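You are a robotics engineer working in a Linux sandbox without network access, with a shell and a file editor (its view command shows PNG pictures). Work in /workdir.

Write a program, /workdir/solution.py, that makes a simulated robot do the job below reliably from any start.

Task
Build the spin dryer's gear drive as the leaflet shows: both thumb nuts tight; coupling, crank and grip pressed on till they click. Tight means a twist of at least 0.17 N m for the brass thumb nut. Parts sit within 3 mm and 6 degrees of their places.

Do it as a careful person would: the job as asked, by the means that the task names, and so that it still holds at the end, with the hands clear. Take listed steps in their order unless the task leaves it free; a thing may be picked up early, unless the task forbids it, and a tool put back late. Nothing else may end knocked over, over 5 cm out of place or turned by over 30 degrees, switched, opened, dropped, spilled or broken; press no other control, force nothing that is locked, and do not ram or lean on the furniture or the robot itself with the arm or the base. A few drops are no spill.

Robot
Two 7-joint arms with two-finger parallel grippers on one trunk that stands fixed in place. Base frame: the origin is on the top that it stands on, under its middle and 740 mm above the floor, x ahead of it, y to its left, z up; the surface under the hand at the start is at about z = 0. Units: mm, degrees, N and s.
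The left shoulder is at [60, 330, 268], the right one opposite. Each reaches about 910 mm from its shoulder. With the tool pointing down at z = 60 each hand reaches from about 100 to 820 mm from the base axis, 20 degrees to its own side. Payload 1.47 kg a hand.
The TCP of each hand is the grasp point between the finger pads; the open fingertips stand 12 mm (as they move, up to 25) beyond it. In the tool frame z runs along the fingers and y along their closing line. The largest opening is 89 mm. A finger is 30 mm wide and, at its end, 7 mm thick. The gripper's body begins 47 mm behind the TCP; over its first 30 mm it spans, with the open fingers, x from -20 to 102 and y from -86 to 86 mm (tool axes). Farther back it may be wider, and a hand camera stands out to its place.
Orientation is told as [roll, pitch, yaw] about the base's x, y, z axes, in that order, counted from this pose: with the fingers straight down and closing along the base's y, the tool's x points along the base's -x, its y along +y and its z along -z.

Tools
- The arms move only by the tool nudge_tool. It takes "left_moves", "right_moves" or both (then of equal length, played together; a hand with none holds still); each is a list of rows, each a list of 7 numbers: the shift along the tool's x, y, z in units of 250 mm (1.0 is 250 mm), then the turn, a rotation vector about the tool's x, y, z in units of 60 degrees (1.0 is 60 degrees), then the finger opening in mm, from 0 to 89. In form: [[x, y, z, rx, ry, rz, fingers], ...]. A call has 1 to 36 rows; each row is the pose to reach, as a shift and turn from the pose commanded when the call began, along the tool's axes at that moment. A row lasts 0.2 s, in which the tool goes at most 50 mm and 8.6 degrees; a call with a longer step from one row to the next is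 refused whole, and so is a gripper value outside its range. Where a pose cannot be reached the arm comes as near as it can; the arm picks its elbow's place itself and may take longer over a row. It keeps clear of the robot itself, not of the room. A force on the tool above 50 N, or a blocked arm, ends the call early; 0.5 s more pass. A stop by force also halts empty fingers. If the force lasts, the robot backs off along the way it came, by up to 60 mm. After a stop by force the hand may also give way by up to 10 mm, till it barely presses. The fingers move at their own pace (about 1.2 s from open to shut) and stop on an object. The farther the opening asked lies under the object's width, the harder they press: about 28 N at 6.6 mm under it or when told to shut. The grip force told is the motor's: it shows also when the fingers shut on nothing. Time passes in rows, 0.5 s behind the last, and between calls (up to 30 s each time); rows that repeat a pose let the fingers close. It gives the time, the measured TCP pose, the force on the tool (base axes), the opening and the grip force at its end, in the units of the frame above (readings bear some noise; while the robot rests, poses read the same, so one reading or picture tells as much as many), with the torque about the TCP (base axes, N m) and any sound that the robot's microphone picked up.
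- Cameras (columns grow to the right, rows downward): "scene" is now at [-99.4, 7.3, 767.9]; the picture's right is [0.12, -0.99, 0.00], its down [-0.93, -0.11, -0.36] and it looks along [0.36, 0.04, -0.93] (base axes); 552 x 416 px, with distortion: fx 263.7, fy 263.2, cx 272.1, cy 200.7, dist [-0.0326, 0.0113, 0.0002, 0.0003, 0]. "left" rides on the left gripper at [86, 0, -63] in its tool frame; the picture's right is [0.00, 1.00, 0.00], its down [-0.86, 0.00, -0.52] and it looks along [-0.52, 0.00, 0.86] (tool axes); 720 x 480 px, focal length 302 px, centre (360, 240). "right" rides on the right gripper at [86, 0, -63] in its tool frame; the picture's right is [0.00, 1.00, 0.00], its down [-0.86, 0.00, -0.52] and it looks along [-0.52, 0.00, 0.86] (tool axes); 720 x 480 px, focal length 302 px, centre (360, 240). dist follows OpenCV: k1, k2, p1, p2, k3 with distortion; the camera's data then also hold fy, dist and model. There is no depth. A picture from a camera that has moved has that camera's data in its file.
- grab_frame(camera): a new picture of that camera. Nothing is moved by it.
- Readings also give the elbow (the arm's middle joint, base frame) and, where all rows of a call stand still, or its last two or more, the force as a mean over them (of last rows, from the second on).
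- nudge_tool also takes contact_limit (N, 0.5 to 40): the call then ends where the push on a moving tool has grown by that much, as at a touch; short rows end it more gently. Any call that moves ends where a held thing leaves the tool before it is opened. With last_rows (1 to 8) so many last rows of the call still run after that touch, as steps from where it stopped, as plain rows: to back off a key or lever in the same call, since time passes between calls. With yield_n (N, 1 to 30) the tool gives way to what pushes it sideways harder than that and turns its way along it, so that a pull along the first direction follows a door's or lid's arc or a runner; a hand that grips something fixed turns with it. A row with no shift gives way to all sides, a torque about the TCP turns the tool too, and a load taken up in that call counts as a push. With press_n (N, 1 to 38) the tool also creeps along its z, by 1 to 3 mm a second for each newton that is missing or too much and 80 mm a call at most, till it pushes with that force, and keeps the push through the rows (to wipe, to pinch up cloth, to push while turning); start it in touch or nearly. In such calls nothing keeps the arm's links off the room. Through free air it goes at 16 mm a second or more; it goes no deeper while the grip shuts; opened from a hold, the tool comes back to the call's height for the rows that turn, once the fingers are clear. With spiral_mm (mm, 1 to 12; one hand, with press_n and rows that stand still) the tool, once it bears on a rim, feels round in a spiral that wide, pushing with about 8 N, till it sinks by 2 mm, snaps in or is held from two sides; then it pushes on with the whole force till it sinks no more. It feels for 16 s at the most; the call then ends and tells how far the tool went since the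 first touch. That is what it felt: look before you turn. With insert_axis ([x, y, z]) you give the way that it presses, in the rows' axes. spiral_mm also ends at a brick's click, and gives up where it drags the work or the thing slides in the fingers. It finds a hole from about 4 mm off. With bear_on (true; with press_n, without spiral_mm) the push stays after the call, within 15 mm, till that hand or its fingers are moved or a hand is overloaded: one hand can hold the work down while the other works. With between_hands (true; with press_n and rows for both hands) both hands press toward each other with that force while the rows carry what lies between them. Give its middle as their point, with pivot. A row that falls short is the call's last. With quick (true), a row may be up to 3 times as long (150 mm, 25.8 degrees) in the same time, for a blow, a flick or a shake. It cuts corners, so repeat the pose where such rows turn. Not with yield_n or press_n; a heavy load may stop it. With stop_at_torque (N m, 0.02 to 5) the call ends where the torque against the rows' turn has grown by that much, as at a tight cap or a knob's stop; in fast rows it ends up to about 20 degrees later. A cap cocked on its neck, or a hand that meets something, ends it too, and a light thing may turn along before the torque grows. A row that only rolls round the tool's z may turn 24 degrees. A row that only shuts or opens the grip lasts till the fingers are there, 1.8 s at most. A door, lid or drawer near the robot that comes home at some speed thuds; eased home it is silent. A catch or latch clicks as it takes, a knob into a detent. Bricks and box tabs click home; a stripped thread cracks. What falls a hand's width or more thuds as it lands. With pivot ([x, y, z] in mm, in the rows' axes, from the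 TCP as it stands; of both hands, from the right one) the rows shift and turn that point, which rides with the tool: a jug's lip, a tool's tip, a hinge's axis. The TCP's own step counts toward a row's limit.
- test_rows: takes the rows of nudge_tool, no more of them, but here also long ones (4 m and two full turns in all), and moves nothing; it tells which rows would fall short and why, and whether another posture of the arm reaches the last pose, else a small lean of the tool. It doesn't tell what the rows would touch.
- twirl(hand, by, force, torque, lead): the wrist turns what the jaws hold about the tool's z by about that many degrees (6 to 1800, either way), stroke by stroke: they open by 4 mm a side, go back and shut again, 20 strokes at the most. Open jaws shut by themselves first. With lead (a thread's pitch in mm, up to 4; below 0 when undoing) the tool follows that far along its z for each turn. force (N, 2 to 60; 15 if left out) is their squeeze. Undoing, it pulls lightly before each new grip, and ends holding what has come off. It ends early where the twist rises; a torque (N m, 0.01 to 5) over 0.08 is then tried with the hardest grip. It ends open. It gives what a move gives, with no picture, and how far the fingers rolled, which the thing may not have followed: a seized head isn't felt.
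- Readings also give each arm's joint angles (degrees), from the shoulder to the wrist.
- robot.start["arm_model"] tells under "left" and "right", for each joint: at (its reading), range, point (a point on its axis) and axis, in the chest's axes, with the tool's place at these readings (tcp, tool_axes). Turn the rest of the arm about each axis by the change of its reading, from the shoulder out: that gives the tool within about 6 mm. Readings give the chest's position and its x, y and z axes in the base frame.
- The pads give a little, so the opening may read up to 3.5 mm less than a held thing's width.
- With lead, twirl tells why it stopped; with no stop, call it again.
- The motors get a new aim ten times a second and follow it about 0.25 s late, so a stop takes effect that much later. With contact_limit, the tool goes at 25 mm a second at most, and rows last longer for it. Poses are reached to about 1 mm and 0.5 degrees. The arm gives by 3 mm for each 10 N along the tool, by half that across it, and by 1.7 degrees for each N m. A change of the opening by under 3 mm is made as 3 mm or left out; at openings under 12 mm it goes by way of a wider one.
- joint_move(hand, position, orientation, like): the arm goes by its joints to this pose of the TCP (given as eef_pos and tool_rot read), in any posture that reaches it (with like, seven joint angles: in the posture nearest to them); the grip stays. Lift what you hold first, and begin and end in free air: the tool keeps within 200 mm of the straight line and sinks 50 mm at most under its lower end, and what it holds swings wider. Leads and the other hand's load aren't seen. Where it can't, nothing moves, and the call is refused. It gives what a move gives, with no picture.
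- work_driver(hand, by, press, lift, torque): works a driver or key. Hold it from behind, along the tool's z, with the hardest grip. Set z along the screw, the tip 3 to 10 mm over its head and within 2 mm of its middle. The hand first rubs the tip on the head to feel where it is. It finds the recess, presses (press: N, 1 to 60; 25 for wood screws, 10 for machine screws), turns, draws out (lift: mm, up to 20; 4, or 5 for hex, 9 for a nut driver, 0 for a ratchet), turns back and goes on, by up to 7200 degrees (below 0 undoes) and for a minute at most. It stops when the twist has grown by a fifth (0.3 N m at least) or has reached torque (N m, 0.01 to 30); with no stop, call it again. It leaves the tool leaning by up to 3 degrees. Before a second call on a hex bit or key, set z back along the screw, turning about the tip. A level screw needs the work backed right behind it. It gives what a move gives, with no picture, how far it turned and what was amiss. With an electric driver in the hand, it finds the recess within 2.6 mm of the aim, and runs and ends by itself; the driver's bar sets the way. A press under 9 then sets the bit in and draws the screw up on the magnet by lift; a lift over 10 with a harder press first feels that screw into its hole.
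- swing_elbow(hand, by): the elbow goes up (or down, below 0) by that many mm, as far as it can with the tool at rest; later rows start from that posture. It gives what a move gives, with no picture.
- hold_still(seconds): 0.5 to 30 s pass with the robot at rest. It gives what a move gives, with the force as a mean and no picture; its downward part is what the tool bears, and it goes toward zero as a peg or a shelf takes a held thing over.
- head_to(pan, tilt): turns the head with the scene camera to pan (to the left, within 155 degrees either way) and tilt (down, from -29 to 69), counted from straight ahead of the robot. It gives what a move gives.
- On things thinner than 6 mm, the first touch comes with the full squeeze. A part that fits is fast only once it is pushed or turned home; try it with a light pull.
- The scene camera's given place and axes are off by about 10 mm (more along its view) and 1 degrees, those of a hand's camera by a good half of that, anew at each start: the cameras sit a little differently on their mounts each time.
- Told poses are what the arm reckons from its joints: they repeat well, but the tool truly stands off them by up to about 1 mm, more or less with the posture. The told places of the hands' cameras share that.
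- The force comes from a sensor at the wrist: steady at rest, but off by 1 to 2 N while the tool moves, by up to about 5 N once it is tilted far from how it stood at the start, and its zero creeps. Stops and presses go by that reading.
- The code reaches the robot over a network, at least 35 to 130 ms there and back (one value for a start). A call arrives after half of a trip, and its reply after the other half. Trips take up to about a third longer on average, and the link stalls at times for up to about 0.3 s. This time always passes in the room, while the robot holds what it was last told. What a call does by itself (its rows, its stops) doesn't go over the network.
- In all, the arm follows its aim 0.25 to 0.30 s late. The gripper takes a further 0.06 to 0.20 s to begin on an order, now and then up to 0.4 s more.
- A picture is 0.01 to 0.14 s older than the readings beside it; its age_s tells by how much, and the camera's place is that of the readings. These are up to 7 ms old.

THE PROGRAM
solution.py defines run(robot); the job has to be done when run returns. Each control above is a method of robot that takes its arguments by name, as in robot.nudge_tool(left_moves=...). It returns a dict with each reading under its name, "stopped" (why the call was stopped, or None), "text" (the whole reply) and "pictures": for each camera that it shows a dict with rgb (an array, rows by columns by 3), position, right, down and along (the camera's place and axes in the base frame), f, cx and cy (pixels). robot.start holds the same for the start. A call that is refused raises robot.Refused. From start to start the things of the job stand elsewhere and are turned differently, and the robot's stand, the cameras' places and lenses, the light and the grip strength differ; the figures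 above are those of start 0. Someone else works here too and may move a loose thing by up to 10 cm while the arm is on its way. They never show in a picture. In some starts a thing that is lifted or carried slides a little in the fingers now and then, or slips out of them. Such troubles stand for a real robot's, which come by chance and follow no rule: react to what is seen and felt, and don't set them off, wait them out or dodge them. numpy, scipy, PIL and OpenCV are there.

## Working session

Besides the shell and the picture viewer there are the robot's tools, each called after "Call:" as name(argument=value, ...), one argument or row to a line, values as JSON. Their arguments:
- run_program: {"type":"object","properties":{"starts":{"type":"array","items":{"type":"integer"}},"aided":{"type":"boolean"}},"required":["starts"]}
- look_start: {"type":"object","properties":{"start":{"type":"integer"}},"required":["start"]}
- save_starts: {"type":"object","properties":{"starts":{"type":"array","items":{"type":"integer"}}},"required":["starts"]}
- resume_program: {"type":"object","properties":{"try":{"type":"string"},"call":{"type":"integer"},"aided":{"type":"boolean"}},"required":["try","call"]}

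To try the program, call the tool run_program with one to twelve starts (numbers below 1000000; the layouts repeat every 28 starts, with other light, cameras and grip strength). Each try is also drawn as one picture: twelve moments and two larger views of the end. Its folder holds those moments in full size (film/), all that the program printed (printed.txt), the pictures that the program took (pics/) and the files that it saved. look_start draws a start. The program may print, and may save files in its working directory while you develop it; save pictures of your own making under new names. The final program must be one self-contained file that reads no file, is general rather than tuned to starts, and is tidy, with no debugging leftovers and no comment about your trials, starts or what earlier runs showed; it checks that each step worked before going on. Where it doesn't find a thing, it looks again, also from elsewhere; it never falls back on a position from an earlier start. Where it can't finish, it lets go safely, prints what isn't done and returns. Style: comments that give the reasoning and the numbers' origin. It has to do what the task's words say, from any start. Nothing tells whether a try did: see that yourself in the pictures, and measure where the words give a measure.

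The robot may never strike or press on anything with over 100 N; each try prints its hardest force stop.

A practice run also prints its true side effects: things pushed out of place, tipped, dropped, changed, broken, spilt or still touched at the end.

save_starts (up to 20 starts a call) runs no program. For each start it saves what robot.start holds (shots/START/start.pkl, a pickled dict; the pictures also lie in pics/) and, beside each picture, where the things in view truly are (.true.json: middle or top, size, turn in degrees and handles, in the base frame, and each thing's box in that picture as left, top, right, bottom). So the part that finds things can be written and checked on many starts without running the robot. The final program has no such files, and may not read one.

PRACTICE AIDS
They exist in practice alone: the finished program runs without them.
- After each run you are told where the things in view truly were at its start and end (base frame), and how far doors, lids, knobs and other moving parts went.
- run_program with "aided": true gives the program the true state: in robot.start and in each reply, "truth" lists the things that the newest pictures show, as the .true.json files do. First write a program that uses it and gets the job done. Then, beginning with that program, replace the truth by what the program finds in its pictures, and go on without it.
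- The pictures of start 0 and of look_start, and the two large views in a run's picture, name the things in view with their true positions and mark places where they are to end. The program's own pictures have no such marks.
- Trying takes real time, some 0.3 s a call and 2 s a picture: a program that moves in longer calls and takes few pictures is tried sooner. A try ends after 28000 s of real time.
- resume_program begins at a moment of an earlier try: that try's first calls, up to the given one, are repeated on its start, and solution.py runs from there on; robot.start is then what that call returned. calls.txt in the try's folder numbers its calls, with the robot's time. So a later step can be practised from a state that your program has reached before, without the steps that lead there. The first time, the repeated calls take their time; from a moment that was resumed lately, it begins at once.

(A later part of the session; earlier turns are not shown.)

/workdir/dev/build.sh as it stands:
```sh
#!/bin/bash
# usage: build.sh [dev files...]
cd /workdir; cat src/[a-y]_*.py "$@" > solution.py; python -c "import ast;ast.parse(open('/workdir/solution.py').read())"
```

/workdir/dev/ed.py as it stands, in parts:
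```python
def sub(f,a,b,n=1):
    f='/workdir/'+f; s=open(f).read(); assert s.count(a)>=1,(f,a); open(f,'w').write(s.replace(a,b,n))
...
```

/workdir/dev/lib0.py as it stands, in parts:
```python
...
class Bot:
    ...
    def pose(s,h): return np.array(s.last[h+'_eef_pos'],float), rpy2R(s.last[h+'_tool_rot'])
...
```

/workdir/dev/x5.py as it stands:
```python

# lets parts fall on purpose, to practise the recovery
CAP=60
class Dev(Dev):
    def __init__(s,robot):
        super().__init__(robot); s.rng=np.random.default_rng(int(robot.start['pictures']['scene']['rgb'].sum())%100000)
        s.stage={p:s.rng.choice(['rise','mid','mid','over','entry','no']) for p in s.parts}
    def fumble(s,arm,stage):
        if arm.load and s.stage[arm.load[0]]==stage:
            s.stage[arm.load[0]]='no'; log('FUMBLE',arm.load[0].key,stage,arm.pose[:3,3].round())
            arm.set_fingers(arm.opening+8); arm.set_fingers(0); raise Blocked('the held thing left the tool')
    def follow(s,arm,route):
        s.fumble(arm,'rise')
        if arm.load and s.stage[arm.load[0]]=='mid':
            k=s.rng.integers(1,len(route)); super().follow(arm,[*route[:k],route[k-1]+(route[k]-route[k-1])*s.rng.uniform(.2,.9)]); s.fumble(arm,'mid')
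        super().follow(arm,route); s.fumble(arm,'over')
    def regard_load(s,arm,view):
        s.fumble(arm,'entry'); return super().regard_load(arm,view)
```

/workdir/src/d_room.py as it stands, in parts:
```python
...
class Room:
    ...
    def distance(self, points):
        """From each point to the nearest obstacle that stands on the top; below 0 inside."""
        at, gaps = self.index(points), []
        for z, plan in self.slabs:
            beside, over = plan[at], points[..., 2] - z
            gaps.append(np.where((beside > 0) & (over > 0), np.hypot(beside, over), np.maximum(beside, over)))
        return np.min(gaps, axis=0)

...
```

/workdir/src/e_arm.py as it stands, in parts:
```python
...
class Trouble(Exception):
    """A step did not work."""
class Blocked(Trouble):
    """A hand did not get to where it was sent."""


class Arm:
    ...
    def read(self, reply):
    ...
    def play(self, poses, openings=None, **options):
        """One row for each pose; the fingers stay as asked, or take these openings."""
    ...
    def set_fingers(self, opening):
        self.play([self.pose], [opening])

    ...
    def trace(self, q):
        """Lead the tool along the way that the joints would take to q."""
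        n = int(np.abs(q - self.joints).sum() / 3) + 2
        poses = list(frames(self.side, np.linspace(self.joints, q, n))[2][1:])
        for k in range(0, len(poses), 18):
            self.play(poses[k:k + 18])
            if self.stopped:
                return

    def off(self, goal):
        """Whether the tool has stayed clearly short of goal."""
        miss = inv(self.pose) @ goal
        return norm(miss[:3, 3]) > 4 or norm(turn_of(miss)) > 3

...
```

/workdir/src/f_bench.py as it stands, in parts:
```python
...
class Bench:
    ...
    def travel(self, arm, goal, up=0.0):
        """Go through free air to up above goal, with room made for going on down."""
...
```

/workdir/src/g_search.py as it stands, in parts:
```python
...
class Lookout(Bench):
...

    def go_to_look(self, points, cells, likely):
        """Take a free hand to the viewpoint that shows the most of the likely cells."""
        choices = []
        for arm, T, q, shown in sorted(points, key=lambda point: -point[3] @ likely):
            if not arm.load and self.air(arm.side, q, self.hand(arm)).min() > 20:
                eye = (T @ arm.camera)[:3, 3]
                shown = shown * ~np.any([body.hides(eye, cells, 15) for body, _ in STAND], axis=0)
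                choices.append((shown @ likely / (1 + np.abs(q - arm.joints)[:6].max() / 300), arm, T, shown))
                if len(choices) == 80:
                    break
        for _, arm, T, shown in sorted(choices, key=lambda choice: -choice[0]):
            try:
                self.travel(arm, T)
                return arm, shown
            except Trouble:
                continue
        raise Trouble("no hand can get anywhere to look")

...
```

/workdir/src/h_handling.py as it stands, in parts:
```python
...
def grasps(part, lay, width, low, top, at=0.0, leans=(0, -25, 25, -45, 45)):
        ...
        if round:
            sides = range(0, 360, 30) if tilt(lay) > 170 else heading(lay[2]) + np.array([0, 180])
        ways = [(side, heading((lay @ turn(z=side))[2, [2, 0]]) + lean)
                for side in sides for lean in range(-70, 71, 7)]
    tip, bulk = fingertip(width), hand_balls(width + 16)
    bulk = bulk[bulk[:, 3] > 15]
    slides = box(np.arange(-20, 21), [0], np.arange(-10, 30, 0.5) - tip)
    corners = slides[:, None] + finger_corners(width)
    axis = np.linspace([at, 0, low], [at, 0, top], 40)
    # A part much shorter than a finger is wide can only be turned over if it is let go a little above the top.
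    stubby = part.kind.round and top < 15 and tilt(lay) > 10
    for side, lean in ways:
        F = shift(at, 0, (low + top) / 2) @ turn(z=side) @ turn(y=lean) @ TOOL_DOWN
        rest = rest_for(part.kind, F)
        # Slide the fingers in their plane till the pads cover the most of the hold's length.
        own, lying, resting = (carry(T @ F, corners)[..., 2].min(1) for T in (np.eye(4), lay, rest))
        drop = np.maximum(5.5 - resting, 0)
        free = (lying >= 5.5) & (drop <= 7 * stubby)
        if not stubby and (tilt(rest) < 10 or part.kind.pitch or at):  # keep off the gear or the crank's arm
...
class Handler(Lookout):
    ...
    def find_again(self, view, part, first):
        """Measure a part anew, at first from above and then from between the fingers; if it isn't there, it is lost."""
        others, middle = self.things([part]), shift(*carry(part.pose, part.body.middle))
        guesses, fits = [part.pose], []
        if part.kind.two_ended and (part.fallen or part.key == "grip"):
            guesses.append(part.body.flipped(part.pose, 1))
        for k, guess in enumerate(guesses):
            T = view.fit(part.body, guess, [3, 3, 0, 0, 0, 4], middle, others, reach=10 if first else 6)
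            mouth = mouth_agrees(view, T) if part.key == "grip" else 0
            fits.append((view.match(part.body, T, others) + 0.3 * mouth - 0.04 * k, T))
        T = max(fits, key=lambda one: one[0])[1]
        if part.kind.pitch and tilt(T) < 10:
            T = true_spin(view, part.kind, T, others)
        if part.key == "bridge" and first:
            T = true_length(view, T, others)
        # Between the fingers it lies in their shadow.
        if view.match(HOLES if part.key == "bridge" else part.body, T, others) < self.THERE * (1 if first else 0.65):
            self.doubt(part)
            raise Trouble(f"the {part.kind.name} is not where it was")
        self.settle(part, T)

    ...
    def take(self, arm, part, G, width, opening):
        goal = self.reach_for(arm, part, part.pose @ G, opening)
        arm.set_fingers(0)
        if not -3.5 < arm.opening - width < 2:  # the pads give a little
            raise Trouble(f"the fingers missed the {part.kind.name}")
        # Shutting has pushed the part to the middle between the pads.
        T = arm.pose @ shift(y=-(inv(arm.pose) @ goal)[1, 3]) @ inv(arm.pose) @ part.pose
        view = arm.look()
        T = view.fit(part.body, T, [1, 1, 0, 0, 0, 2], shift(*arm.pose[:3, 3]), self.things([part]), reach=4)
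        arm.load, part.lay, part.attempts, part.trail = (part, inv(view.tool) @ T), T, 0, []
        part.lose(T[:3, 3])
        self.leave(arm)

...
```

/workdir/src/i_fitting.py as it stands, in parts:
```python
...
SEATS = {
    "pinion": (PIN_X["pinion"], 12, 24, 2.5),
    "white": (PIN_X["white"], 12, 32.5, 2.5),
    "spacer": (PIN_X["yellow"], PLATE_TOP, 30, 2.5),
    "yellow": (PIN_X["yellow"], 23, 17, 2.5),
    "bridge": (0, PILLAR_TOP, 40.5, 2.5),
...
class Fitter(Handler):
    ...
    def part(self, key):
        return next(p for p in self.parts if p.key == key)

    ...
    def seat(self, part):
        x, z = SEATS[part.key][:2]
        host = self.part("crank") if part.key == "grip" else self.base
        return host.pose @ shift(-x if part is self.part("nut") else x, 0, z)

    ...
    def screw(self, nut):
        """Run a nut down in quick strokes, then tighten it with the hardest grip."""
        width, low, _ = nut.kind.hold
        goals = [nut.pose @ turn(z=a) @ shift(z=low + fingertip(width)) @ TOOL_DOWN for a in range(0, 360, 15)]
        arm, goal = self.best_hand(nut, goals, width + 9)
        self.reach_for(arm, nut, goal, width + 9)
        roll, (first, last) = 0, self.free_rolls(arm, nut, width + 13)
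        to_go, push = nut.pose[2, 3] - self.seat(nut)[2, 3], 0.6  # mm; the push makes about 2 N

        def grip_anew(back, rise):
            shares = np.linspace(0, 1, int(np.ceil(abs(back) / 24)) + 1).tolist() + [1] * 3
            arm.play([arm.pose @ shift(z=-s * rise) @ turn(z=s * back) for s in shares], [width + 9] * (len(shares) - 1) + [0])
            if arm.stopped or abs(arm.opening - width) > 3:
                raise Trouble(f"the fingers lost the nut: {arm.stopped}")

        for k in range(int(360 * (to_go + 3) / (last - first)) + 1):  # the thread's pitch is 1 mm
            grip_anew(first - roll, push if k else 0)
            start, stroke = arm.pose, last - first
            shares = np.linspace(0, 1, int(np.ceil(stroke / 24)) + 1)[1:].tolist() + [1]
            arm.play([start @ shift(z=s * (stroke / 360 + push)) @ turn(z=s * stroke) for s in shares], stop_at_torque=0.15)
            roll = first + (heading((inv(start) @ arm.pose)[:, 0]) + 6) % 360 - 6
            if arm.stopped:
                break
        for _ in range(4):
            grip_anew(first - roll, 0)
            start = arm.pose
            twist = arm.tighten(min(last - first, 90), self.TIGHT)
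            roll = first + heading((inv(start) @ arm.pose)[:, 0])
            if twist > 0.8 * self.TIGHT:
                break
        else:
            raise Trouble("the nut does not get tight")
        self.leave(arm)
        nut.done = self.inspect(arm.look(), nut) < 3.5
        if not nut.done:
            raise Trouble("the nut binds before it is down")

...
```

```bash
cd /workdir && cat src/a_geometry.py src/c_vision.py
```

```text
import itertools
import re

import cv2
import numpy as np
from scipy.ndimage import map_coordinates, uniform_filter
from scipy.sparse import csr_matrix
from scipy.sparse.csgraph import dijkstra
from scipy.spatial import ConvexHull, KDTree
from scipy.spatial.transform import Rotation

# ---------------------------------------------------------------------------------------------
# Poses: 4 x 4 matrices, in mm and degrees
# ---------------------------------------------------------------------------------------------

inv = np.linalg.inv
norm = np.linalg.norm
RANDOM = np.random.default_rng(0)
TOOL_DOWN = np.diag([-1.0, 1, -1, 1])  # the tool's axes at roll = pitch = yaw = 0


def shift(x=0.0, y=0.0, z=0.0):
    T = np.eye(4)
    T[:3, 3] = x, y, z
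    return T


def turn(x=0.0, y=0.0, z=0.0):
    """The turn about a rotation vector."""
    T = np.eye(4)
    T[:3, :3] = cv2.Rodrigues(np.radians(np.array([x, y, z], float)))[0]
    return T


def turn_of(T):
    return Rotation.from_matrix(T[:3, :3]).as_rotvec(degrees=True)


def carry(T, points):
    return np.asarray(points, float) @ T[:3, :3].T + T[:3, 3]


def heading(v):
    return np.degrees(np.arctan2(v[1], v[0]))


def tilt(T):
    return np.degrees(np.arccos(np.clip(T[2, 2], -1, 1)))


def wrap(angle, period=360.0):
    return (angle + period / 2) % period - period / 2


def framed(axes, origin):
    """The frame with the axes of one pose and the origin of another."""
    T = axes.copy()
    T[:3, 3] = origin[:3, 3]
    return T


# ---------------------------------------------------------------------------------------------
# Bodies: convex solids and sharp rims, used both to match pictures and to keep clear of things
# ---------------------------------------------------------------------------------------------

def ring(r, z, x=0.0, y=0.0, n=32):
    a = np.arange(n) * 2 * np.pi / n
    return np.c_[x + r * np.cos(a), y + r * np.sin(a), np.full(n, float(z))]


def lathe(profile, x=0.0, y=0.0, n=32):
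    return np.vstack([ring(r, z, x, y, n) for r, z in profile])


def drum(r, z0, z1, x=0.0, y=0.0, n=32):
    return lathe([(r, z0), (r, z1)], x, y, n)


def box(xs, ys, zs):
    return np.array(list(itertools.product(xs, ys, zs)), float)


class Body:
    """solids show their outline, rims are closed lines, and cores only hide and obstruct.

    A matt body shows no edges against itself.
    """

    def __init__(self, solids=(), rims=(), cores=(), matt=False):
        self.solids, self.rims, self.matt = list(solids), list(rims), matt
        self.lumps = lumps = self.solids + list(cores)
        planes = [np.unique(ConvexHull(v).equations.round(4), axis=0) for v in lumps]
        self.first = np.cumsum([0] + [len(p) for p in planes[:-1]])
        self.planes = np.vstack(planes).astype(np.float32)
        self.points = np.vstack(lumps + self.rims)
        self.middle = (self.points.min(0) + self.points.max(0)) / 2
        self.radius = norm(self.points - self.middle, axis=1).max()

    def heights(self, points):
        return self.planes[:, :3] @ points.T.astype(np.float32) + self.planes[:, 3:]

    def distance(self, points):
        """A lower bound of each point's distance, below 0 inside."""
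        far = norm(points - self.middle, axis=1) - self.radius
        near = far < 100
        if near.any():
            far[near] = np.maximum.reduceat(self.heights(points[near]), self.first).min(0)
        return far

    def filling(self, count):
        """Points spread through the body."""
        points = RANDOM.uniform(self.points.min(0), self.points.max(0), (30 * count, 3))
        return points[self.distance(points) < 0][:count]

    def flipped(self, T, axis):
        """The pose T, turned by half about one of the body's own axes through its middle."""
        return T @ shift(*self.middle) @ turn(*180 * np.eye(3)[axis]) @ shift(*-self.middle)

    def hides(self, eye, points, swell):
        """Which lines of sight pass through the body, made thicker by swell."""
        at_eye = self.heights(eye[None]) - np.float32(swell)
        at_end = self.heights(points) - np.float32(swell)
        with np.errstate(divide="ignore", invalid="ignore"):
            t = at_eye / (at_eye - at_end)
        enter = np.maximum.reduceat(np.where(at_eye > 0, np.where(at_end > 0, 2, t), 0), self.first)
        leave = np.minimum.reduceat(np.where(at_end > 0, t, 1), self.first)
        return (enter < leave).any(0)


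def gap(body, T, things):
    """About the least distance from a body to any of these (body, pose)."""
    points = carry(T, np.vstack([body.points, body.filling(200)]))
    return min((min(other.distance(carry(inv(U), points)).min(), body.distance(carry(inv(T) @ U, other.points)).min())
                for other, U in things), default=np.inf)


# ---------------------------------------------------------------------------------------------
# Matching bodies to pictures by their edges
# ---------------------------------------------------------------------------------------------

def told_pose(picture):
    T = shift(*picture["position"])
    T[:3, :3] = Rotation.from_matrix(np.array([picture[k] for k in ("right", "down", "along")]).T).as_matrix()
    return T


class View:
    """One picture, taken from pose."""

    def __init__(self, picture, pose, hiding=()):
        self.rgb = picture["rgb"]
        self.image = cv2.GaussianBlur(self.rgb.astype(np.float32), (0, 0), 0.6)
        self.pose = pose
        self.eye = self.pose[:3, 3]
        self.f = np.array([picture["f"], picture.get("fy", picture["f"])])
        self.centre = np.array([picture["cx"], picture["cy"]]) - 0.5  # pixel middles are whole
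        self.dist = picture.get("dist")
        self.size = np.array(self.rgb.shape[1::-1])
        self.hiding = list(hiding)  # (body, pose) of what the hand itself puts into the picture

    def project(self, points):
        C = (points - self.eye) @ self.pose[:3, :3]
        p = C[..., :2] / np.maximum(C[..., 2:], 1.0)
        if self.dist is not None:
            r2 = np.minimum((p * p).sum(-1, keepdims=True), 2.5)
            p = p * (1 + self.dist[0] * r2 + self.dist[1] * r2 ** 2)
        return p * self.f + self.centre

    def shows(self, pixels, border=3):
        return ((pixels > border) & (pixels < self.size - 1 - border)).all(-1)

    def colours(self, pixels):
        p = pixels.astype(np.float32)
        return cv2.remap(self.image, p[..., 0], p[..., 1], cv2.INTER_LINEAR,
                         borderMode=cv2.BORDER_REPLICATE)

    def contour(self, body, T, others=(), step=2.0):
        """Points on the body's visible edges, about step pixels apart, with their image normals."""
        starts, ends = [], []
        for k, lump in enumerate(body.solids + body.rims):
            if k < len(body.solids):
                flat = self.project(carry(T, lump)).astype(np.float32)
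                lump = lump[cv2.convexHull(flat, returnPoints=False)[:, 0]]
            starts.append(lump)
            ends.append(np.roll(lump, -1, 0))
        A, B = np.vstack(starts), np.vstack(ends)
        along = self.project(carry(T, B)) - self.project(carry(T, A))
        length = norm(along, axis=1) + 1e-9
        run = np.r_[0, np.cumsum(np.minimum(length, 1000))]
        at = np.arange(step / 2, run[-1], step)
        k = np.searchsorted(run, at) - 1
        own = A[k] + (B - A)[k] * ((at - run[k]) / np.diff(run)[k])[:, None]
        normals = (along[:, ::-1] * [1, -1] / length[:, None])[k]
        points = carry(T, own)
        seen = self.shows(self.project(points))
        eye = carry(inv(T), self.eye)
        seen[seen] = ~body.hides(eye, 2 * own[seen] - eye if body.matt else own[seen], -0.12)
        for other, U in self.hiding + list(others):
            back = inv(U)
            seen[seen] = ~other.hides(carry(back, self.eye), carry(back, points[seen]), 0.7)
        return points[seen], normals[seen]

    def edges(self, pixels, normals, reach):
        """The offset of the strongest near edge along each normal, and its strength from 0 to 1."""
        t = np.arange(-reach - 1, reach + 1.01, 0.5)
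        line = pixels[:, None] + t[None, :, None] * normals[:, None]
        sideways = normals[:, None, ::-1] * [-1, 1]
        profile = sum(self.colours(line + s * sideways) for s in (-0.8, 0, 0.8)) / 3
        g = norm(profile[:, 2:] - profile[:, :-2], axis=2)
        t = t[2:-2]
        peak = (g[:, 1:-1] >= g[:, :-2]) & (g[:, 1:-1] > g[:, 2:])
        k = np.argmax(peak * g[:, 1:-1] * np.exp(-(t / reach) ** 2), axis=1)
        a, b, c = (g[np.arange(len(g)), k + i] for i in range(3))
        offset = t[k] + 0.25 * (a - c) / np.minimum(a - 2 * b + c, -1e-6)
        return offset, np.where(peak.any(1), np.clip(b / 12, 0, 1), 0)  # 12 grey levels: beyond grain

    def agreement(self, body, T, others):
        """For points on the body's visible edges, from 0 to 1: how well the picture bears them out."""
        points, normals = self.contour(body, T, others)
        if len(points) < 10:
            return np.zeros(1)
        offset, strength = self.edges(self.project(points), normals, 2.0)
        return strength * np.exp(-(offset / 0.8) ** 2)

    def match(self, body, T, others=()):
        return float(self.agreement(body, T, others).mean())

    def support(self, body, T, others=()):
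        """The same by length instead of by share, beyond what chance gives."""
        return float((self.agreement(body, T, others) - 0.15).sum())

    def misfit(self, group, others, width, nudges):
        """For points on the edges of a group: how each small motion moves them, where the picture has them, how clearly."""
        found = [self.contour(b, U, [*others, *group[:k], *group[k + 1:]]) for k, (b, U) in enumerate(group)]
        points, normals = (np.vstack(column) for column in zip(*found))
        if not len(points):
            return np.zeros((0, len(nudges))), [], []
        pixels = self.project(points)
        moves = [((self.project(carry(nudge, points)) - pixels) * normals).sum(1) for nudge in nudges]
        return np.transpose(moves), *self.edges(pixels, normals, width)

    def fit(self, body, T, sigma, frame=None, others=(), riders=(), reach=6, also=()):
        """The pose near T in which the body's edges lie on those in this picture, and in the views also.

        sigma tells how far it may be shifted and turned along the axes of frame (0: not at all).
        others stand in the way, riders move with it, and reach is the first search width in pixels.
        """
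        frame = shift(*T[:3, 3]) if frame is None else frame
        sigma = np.array(sigma, float)
        free = np.nonzero(sigma)[0]
        x = np.zeros(6)

        def motion(x):
            return frame @ shift(*x[:3]) @ turn(*x[3:]) @ inv(frame)

        for width in [w for w in (30, 25, 20, 15, 10, 6, 4, 3, 2, 1.5, 1.5) if w <= reach]:
            now = motion(x)
            group = [(b, now @ U) for b, U in [(body, T), *riders]]
            nudges = [motion(x + 0.01 * np.eye(6)[k]) @ inv(now) for k in free]
            found = [view.misfit(group, others, width, nudges) for view in (self, *also)]
            moves, offset, strength = (np.concatenate(column) for column in zip(*found))
            J = moves / 0.01
            step = np.zeros(len(free))
            for power in (1, 1, 1, 2, 2, 2):  # edges that don't agree count less and less
                w = strength / (1 + ((offset - J @ step) / (width / 4)) ** 2) ** power
                step = np.linalg.solve(J.T @ (J * w[:, None]) + np.diag(sigma[free] ** -2),
                                       J.T @ (w * offset) - x[free] / sigma[free] ** 2)
            x[free] += step
        return motion(x) @ T

    def outline(self, body, T):
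        """The body's convex lumps as polygons in the picture."""
        return [cv2.convexHull(self.project(carry(T, v)).astype(np.float32))[:, 0] for v in body.lumps]

    def cover(self, things):
        """The pixels that these (body, pose) take up."""
        polygons = [p for body, T in things for p in self.outline(body, T)]
        return filled(polygons, self.size) > 0

    def at_height(self, pixel, z):
        """Where a pixel's line of sight passes that height (for the hand cameras: no distortion)."""
        ray = self.pose[:3, :3] @ np.r_[(pixel - self.centre) / self.f, 1]
        return self.eye + ray * (z - self.eye[2]) / min(ray[2], -1e-3)


def filled(polygons, size):
    mask = np.zeros(size[::-1], np.uint8)
    for p in polygons:
        cv2.fillConvexPoly(mask, np.clip(p * 16, -1e6, 1e6).round().astype(np.int32), 1, shift=4)
    return mask


def disc(width):
    return cv2.getStructuringElement(cv2.MORPH_ELLIPSE, (width, width))
```

```bash
cd /workdir && cat > /tmp/e1.py <<'EOF'
exec(open('dev/ed.py').read())
sub('src/e_arm.py','''            self.play(poses[k:k + 18])
            if self.stopped:
                return''','''            self.play(poses[k:k + 18])
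            if self.stopped or self.off(poses[k:k + 18][-1]):
                return''')
sub('src/h_handling.py','''    axis = np.linspace([at, 0, low], [at, 0, top], 40)
''','''    axis = np.linspace([at, 0, low], [at, 0, top], 40)
    axis = axis[part.body.distance(axis + [0, width / 2 - 1.5, 0]) < 0]  # not the nut's neck
''')
sub('src/h_handling.py','''        if part.kind.two_ended and (part.fallen or part.key == "grip"):''','''        if first and part.kind.two_ended and (part.fallen or part.key == "grip"):''')
sub('src/h_handling.py','''            raise Trouble(f"the fingers missed the {part.kind.name}")''','''            raise Blocked(f"the fingers missed the {part.kind.name}")''')
sub('src/e_arm.py','''"""A hand did not get to where it was sent."""''','''"""A hand did not get to where it was sent, or found no hold there."""''')
sub('src/g_search.py','''    def go_to_look(self, points, cells, likely):''','''    def take_post(self, arm, pose):
        """Go to a place to look from. Half open, the fingers hide the least."""
        self.travel(arm, pose)
        if abs(arm.opening - 50) > 10:
            arm.set_fingers(50)

    def go_to_look(self, points, cells, likely):''')
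sub('src/g_search.py','''                self.travel(arm, T)
                return arm, shown''','''                self.take_post(arm, T)
                return arm, shown''')
sub('src/g_search.py','''            try:
                self.travel(arm, T)
            except Trouble:
                continue
            views.append''','''            try:
                self.take_post(arm, T)
            except Trouble:
                continue
            views.append''')
sub('src/i_fitting.py','''        to_go, push = nut.pose[2, 3] - self.seat(nut)[2, 3], 0.6  # mm; the push makes about 2 N
''','''        turns, push = SEATS["nut"][3] + 1, 0.6  # the thread's pitch is 1 mm; the push, in mm, makes about 2 N
''')
sub('src/i_fitting.py','''        for k in range(int(360 * (to_go + 3) / (last - first)) + 1):  # the thread's pitch is 1 mm
''','''        for k in range(int(360 * turns / (last - first)) + 1):
''')
sub('src/i_fitting.py','''        else:
            raise Trouble("the nut does not get tight")''','''        else:
            nut.placed = False  # its thread has not taken: it is lifted off and set on anew
            raise Trouble("the nut does not get tight")''')
EOF
python3 /tmp/e1.py; grep -n "set_fingers(50)" src/*.py; cat dev/p4.sh; cat src/d_room.py
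```

```text
src/g_search.py:148:            arm.set_fingers(50)
src/g_search.py:195:            arm.set_fingers(50)  # narrower fingers hide less, and need less room
#!/bin/bash
cd /workdir; export OMP_NUM_THREADS=1 OPENBLAS_NUM_THREADS=1
echo "$@" | tr ' ' '\n' | xargs -P2 -n1 timeout 200 python dev/p4.py 2>&1 | sort -n | tail -30 | cut -c1-330

# ---------------------------------------------------------------------------------------------
# The room: wherever a camera sees the bench's top, its line of sight was free
# ---------------------------------------------------------------------------------------------

class Room:
    CELL = 5.0
    SIZE = np.array([1400, 840])  # of the top, as the scene camera shows it
    LEVELS = (0, 25, 50, 80, 120, 170, 220)
    TALL = 280  # what has not been seen may be as tall as the leaflet, the tallest thing here

    def __init__(self):
        self.cells = np.moveaxis(np.mgrid[-600:1100:self.CELL, -1200:1200:self.CELL, :1][..., 0], 0, -1)
        self.height = np.full(self.cells.shape[:2], self.TALL, np.float32)
        self.votes = np.zeros_like(self.height)  # of the pictures, for and against each cell being top
        self.walls = self.edges = np.zeros((0, 3))  # (nx, ny, d): inside while n . p < d
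        self.slabs = []

    def find_top(self, view):
        """Set view.top: smooth stretches, outside the mask view.blind, with the colour of the top.

        The top is bluer than walls, floor and leaflet by 0.25 and more in log colour; coloured
        light moves its own colour by up to 0.25, but gently.
        """
        L = np.log(cv2.GaussianBlur(view.image, (0, 0), 1.4) + 8)
        slope = np.hypot(*(norm(cv2.Sobel(L, -1, *way), axis=2) for way in ((1, 0), (0, 1)))) / 8
        smooth = (slope < 0.035) & ~view.blind
        known = self.height == 0
        if not known.any():  # the robot stands on the top
            known = norm(self.cells - [150, 0, 0], axis=2) < 250
        pixels = view.project(self.cells[known])
        u, v = pixels[view.shows(pixels)].round().astype(int).T
        view.top = np.zeros_like(smooth)
        if smooth[v, u].sum() < 50:
            return
        L = L - np.median(L[v, u][smooth[v, u]], axis=0)
        blue, green = L @ [-2, 1, 1], L @ [-1, 2, -1]
        _, labels, stats, _ = cv2.connectedComponentsWithStats(np.uint8(smooth & (blue > -0.3)), connectivity=4)
        areas = stats[:, cv2.CC_STAT_AREA] / labels.size
        for k in np.nonzero(areas > 0.004)[0][1:]:
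            patch = labels == k
            # The leaflet's drawings have the top's colour too, but lie over no known top.
            if np.median(blue[patch]) > -0.15 and abs(np.median(green[patch])) < 0.12 and (
                    areas[k] > 0.04 or patch[v, u].sum() > 20):
                view.top |= patch

    def learn(self, view):
        pixels = view.project(self.cells)
        shown = view.shows(pixels)
        u, v = pixels[shown].round().astype(int).T
        self.votes[shown] += np.where(view.top, 1, -0.7 * ~view.blind)[v, u]  # less against: things hide the top
        for z in self.LEVELS:
            i, j = np.nonzero(self.height > z)
            pixels = view.project(self.cells[i, j] + [0, 0, z])
            shown = view.shows(pixels)
            u, v = pixels[shown].round().astype(int).T
            free = view.top[v, u]
            self.height[i[shown][free], j[shown][free]] = z

    def outline(self, robot_balls):
        """Work out the top's four edges, and the walls that may rise at them."""
        seen = self.cells[cv2.morphologyEx(np.uint8(self.votes > 0), cv2.MORPH_OPEN, disc(5)) > 0]

        def most_covered(yaw):
            tiles = (carry(turn(z=yaw), seen)[:, :2] // 20).astype(int) + 90
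            counts = np.bincount(tiles @ [180, 1], minlength=180 ** 2).reshape(180, 180)
            middle = divmod(uniform_filter(counts / 1.0, self.SIZE // 20 + 1, mode="constant").argmax(), 180)
            return seen[(abs(tiles - middle) <= self.SIZE // 40).all(1), :2]

        # In bright light a pale wall can pass for the top, so only as much counts as the top can cover.
        top = max(map(most_covered, range(0, 180, 2)), key=len)
        corners = cv2.boxPoints(cv2.minAreaRect(top.astype(np.float32))).astype(float)
        self.middle = np.r_[corners.mean(0), 0]
        out = (corners + np.roll(corners, 1, 0)) / 2 - self.middle[:2]
        normals = out / norm(out, axis=1, keepdims=True)
        self.edges = np.c_[normals, np.zeros(4)]
        for edge, (x, y) in zip(self.edges, normals):
            # An edge is where a fifth of the top's strips reach: fewer may be a patch of wall taken for top.
            strips = top @ [-y, x] // 25
            edge[2] = np.percentile([(top[strips == k] @ [x, y]).max() for k in np.unique(strips)], 80)
        # The long side at the robot's back is open. At the others a wall may rise, though not
        # through where the arms stood at the start.
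        back = np.argmin(normals[:, 0] / norm(out, axis=1))
        self.front_edge, self.walls = self.edges[back], np.delete(self.edges, back, 0)
        middles, radii = robot_balls
        self.walls[:, 2] = np.maximum(self.walls[:, 2], (middles[:, :2] @ self.walls[:, :2].T + radii[:, None]).max(0))

    def chart(self, things):
        """Work out the distances to all that is not one of the known things."""
        for body, T in things:
            near = norm(self.cells - T[:3, 3] * [1, 1, 0], axis=2) < body.radius + norm(body.middle[:2]) + 20
            gaps = [body.distance(carry(inv(T), self.cells[near] + [0, 0, z])) for z in (5, 18)]
            self.height[near] *= np.min(gaps, axis=0) > 15
        height = self.height * (self.inside(self.front_edge[None], self.cells) > 20)
        height *= cv2.morphologyEx(np.uint8(height > 0), cv2.MORPH_OPEN, disc(13))  # narrower is a part or a shadow
        self.slabs = []
        for below, z in zip(self.LEVELS, self.LEVELS[1:] + (self.TALL,)):
            solid = np.uint8(height > below)
            outside, inside = (cv2.distanceTransform(m, cv2.DIST_L2, cv2.DIST_MASK_PRECISE) for m in (1 - solid, solid))
            self.slabs.append((z, (outside - inside) * self.CELL))

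    def index(self, points):
        k = ((points[..., :2] - self.cells[0, 0, :2]) / self.CELL).round().astype(int)
        return tuple(np.moveaxis(np.clip(k, 0, np.array(self.height.shape) - 1), -1, 0))

    def distance(self, points):
        """From each point to the nearest obstacle that stands on the top; below 0 inside."""
        at, gaps = self.index(points), []
        for z, plan in self.slabs:
            beside, over = plan[at], points[..., 2] - z
            gaps.append(np.where((beside > 0) & (over > 0), np.hypot(beside, over), np.maximum(beside, over)))
        return np.min(gaps, axis=0)

    @staticmethod
    def inside(lines, points):
        return (lines[:, 2] - points[..., :2] @ lines[:, :2].T).min(-1)


# ---------------------------------------------------------------------------------------------
# Finding things by colour, shape and edges
# ---------------------------------------------------------------------------------------------

def tints(view):
    """Each pixel against the top around it, in log colour: brightness, warmth and greenness."""
    L, top = np.log(view.image + 8), view.top.astype(np.float32)
    small = cv2.resize(np.dstack([L * top[..., None], top]), None, fx=0.25, fy=0.25, interpolation=cv2.INTER_AREA)
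    spread = sum(weight * cv2.GaussianBlur(small, (0, 0), s) for weight, s in ((1, 2.5), (1e-2, 8), (1e-4, 30)))
    D = L - cv2.resize(spread[..., :3] / (spread[..., 3:] + 1e-20), tuple(view.size))
    return cv2.GaussianBlur(D, (0, 0), 0.6) @ np.float32([[1 / 3, 1, -0.5], [1 / 3, 0, 1], [1 / 3, -1, -0.5]])


def tinted(view, kind):
    low, high = np.array(KINDS[kind].tint).T
    return ((view.tints > low) & (view.tints < high)).all(2)


def overlay(view, signs, scale, body, T, slide):
    """Slide the body's outline over signs (+1 tinted, -1 not): how well it fills, and the pose then."""
    polygons = [p * scale for p in view.outline(body, T)]
    low, high = np.vstack(polygons).min(0).astype(int) - 5, np.vstack(polygons).max(0).astype(int) + 6
    shape = filled([p - low for p in polygons], high - low)
    inner, around = cv2.erode(shape, disc(3)), cv2.dilate(shape, disc(7)) - shape
    stamp = np.float32(inner / max(inner.sum(), 1) - around / max(around.sum(), 1)) / 2
    rows, columns = (np.arange(low[k] - slide, high[k] + slide) for k in (1, 0))
    fits = cv2.matchTemplate(signs.take(rows, 0, mode="clip").take(columns, 1, mode="clip"), stamp, cv2.TM_CCORR)
    _, best, _, where = cv2.minMaxLoc(fits)
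    middle = carry(T, body.middle)
    moved = view.at_height(view.project(middle) + (np.array(where) - slide) / scale, middle[2])
    return best, shift(*(moved - middle)) @ T


def in_sight(view, body, T, blind):
    shape = cv2.dilate(filled([p + 200 for p in view.outline(body, T)], view.size + 400), disc(7)) > 0
    return np.pad(blind, 200, constant_values=True)[shape].sum() < 0.07 * shape.sum()


def sightings(view, kind, blind, where, odds=0.75):
    """(score, pose) of whatever looks like that kind, outside the mask blind, at places where(point)."""
    body, rests = KINDS[kind].body, KINDS[kind].rests
    mask = tinted(view, kind) & ~blind
    signs = np.float32(2 * mask - 1) * ~blind
    signs[[0, -1]] = signs[:, [0, -1]] = 0
    blobs = cv2.morphologyEx(np.uint8(mask), cv2.MORPH_OPEN, disc(3))
    count, labels, stats, middles = cv2.connectedComponentsWithStats(cv2.dilate(blobs, disc(3)))
    found = []
    for k in range(1, count):
        middle = view.at_height(middles[k], 15)
        pixel = np.dot(middle - view.eye, view.pose[:3, 2]) / view.f[0]  # its size there, in mm
        if not (0.4 < max(stats[k, 2:4]) * pixel / body.radius < 5 and where(middle)):
            continue
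        rim = cv2.dilate(np.uint8(labels == k), disc(25)) > cv2.dilate(np.uint8(labels == k), disc(15))
        if view.top[rim].mean() < 0.25:  # a part has the top around it
            continue
        scale = min(1, max(pixel / 1.5, 14 * pixel / body.radius))
        scaled = cv2.resize(signs, None, fx=scale, fy=scale, interpolation=cv2.INTER_AREA)
        step = int(np.clip(600 / body.radius, 6, 20))
        guesses = []
        for rest in rests:
            for spin in range(0, 360, 360 if KINDS[kind].round and abs(rest[2, 2]) > 0.99 else step):
                T = turn(z=spin) @ rest
                own = carry(T, body.middle)
                T = shift(*(view.at_height(middles[k], own[2]) - own)) @ T
                fill, T = overlay(view, scaled, scale, body, T, int(0.7 * body.radius / pixel * scale) + 2)
                guesses.append((fill * (1 if np.isclose(rest[2, 2], rests[0][2, 2], atol=0.1) else odds), T))
        guesses.sort(key=lambda guess: -guess[0])
        tried = [(fill, view.fit(body, T, [4, 4, 0, 0, 0, 6], shift(*carry(T, body.middle))))
                 for fill, T in guesses[:6] if fill > max(0.4, guesses[0][0] - 0.15)]
        if tried:
            score, T = max(((fill * view.match(body, T), T) for fill, T in tried), key=lambda one: one[0])
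            if in_sight(view, body, T, blind):  # else it may be a piece of something else
                found.append((score, T))
    return found


def tint_signs(view, kind, others):
    """For each pixel 1 if it may show that kind, -1 if it doesn't, and 0 if there is no telling."""
    tint = tinted(view, kind)
    signs = np.float32(2 * tint - 1) * ~view.blind
    for cover in (view.cover([thing]) for thing in others):  # it may be behind them, or look like them
        signs[cover & (~tint | (tint[cover].sum() > 0.4 * cover.sum()))] = 0
    # Seen from anywhere, a convex lump shows half its surface at the most; the leaflet is far larger.
    area = sum(ConvexHull(lump).area for lump in KINDS[kind].body.lumps) * (view.f[0] / (view.eye[2] - 80)) ** 2
    _, labels, stats, _ = cv2.connectedComponentsWithStats(np.uint8(signs > 0))
    signs[(stats[labels, cv2.CC_STAT_AREA] > area) & (signs > 0)] = 0
    return signs


def free_sightings(views, kind, near, others, likely):
    """(score, pose) for a part that may lie anyhow on or against the others, from pictures all round near.

    The poses likely are tried in any case.
    """
    body, corner, cell = KINDS[kind].body, np.r_[near[:2] - 200, -4], 4
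    signs, inside, found = [tint_signs(view, kind, others) for view in views], body.filling(80) - body.middle, []

    def votes_at(points):
        return np.mean([map_coordinates(sign, np.moveaxis(view.project(points)[..., ::-1], -1, 0), order=1)
                        for view, sign in zip(views, signs)], axis=0)

    cells = corner + cell * np.moveaxis(np.mgrid[:100, :100, :34], 0, -1)
    votes = votes_at(cells)
    mass = uniform_filter(np.clip(votes - 0.25, 0, 1), int(min(body.radius, 60) / cell) * 2 + 1)

    def fill(turns, places):
        at = (inside @ turns.swapaxes(-1, -2) + places[..., None, :] - corner) / cell
        return map_coordinates(votes, np.moveaxis(at, -1, 0), order=1, cval=-1).mean(-1)

    def refined(T, reach, sigma=(4, 4, 4, 20, 20, 20), odds=1.0):
        T = views[0].fit(body, T, sigma, shift(*carry(T, body.middle)), others, reach=reach, also=views[1:])
        edges = np.mean([view.match(body, T, others) for view in views])
        score = odds * edges * np.clip(votes_at(carry(T, inside + body.middle)).mean() + 0.3, 0, 1)
        floor = carry(T, body.points)[:, 2].min()
        if abs(floor) < 5:
            return score, shift(z=-floor) @ T
        return score * (1 if floor > 0 and gap(body, T, others) < 5 else 0.4), T  # nothing floats

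    for _ in range(3):
        peak = cells[np.unravel_index(mass.argmax(), mass.shape)]
        mass[norm(cells - peak, axis=-1) < 1.5 * body.radius] = -1
        # Random poses each climb to where the body is best filled with its tint; then the edges decide.
        turns = Rotation.random(300, RANDOM).as_matrix()
        places = peak + RANDOM.normal(0, body.radius / 6, (300, 3))
        fills = fill(turns, places)
        for stride in np.geomspace(body.radius / 4, 0.7, 80):
            new_turns = Rotation.from_rotvec(RANDOM.normal(0, stride / body.radius, (300, 3))).as_matrix() @ turns
            new_places = places + RANDOM.normal(0, stride / 2, (300, 3))
            new_fills = fill(new_turns, new_places)
            k = new_fills > fills
            turns[k], places[k], fills[k] = new_turns[k], new_places[k], new_fills[k]
        for k in [k for k in np.argsort(-fills)[:16] if fills[k] > 0.2]:
            T = shift(*places[k])
            T[:3, :3] = turns[k]
            found.append(refined(T @ shift(*-body.middle), 6))
    found.sort(key=lambda one: -one[0])
    for _, T in found[:3]:
        level = framed(turn(z=heading(T[:, 0])), T @ shift(*body.middle)) @ shift(*-body.middle)
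        found += [refined(U, 6) for U in (level, body.flipped(level, 0))]
        found += [refined(U, 4) for U in [T] + [body.flipped(T, axis) for axis in range(3)]]
    return found + [refined(T, 6, *how) for T in likely for how in ((), ((4, 4, 2, 0, 0, 10), 1.1))]
```

```bash
cd /workdir && dev/build.sh dev/x_common.py dev/x3.py dev/x5.py && python3 -c "import ast;ast.parse(open('solution.py').read())" && nproc && dev/p4.sh 0 5 25
```

```text
2
0 |pi l9 M11 |wh r26 M26 |sp r23 M15 |ye l20/25 r25 M26 |br r14 M26 |nu l16/25 r17 M16 s168 |nu r19 M15 s168 |co l15 M12 |cr r3/34 r15 M26 |gr r19/55 r14 M22 44s
5 |pi r16 M15 |wh r16 M15 |sp l14/25 l13 M15 |ye r16 M17 |br r16 M16 |nu r12 M12 s168 |nu r17 M10 s168 |co r23/25 r16 M16 |cr r26/55 r18 M18 |gr r26/104 r19/62 r21 M22 37s
25 |pi r22 M18 |wh r20 M21 |sp r13 M12 |ye l17 M19 |br l26 M20 |nu r26 M16 s168 |nu l14 M13 s168 |co l26 M22 |cr l9/104 l17/55 l26 M20 |gr r15/69 r19 M26 31s
```

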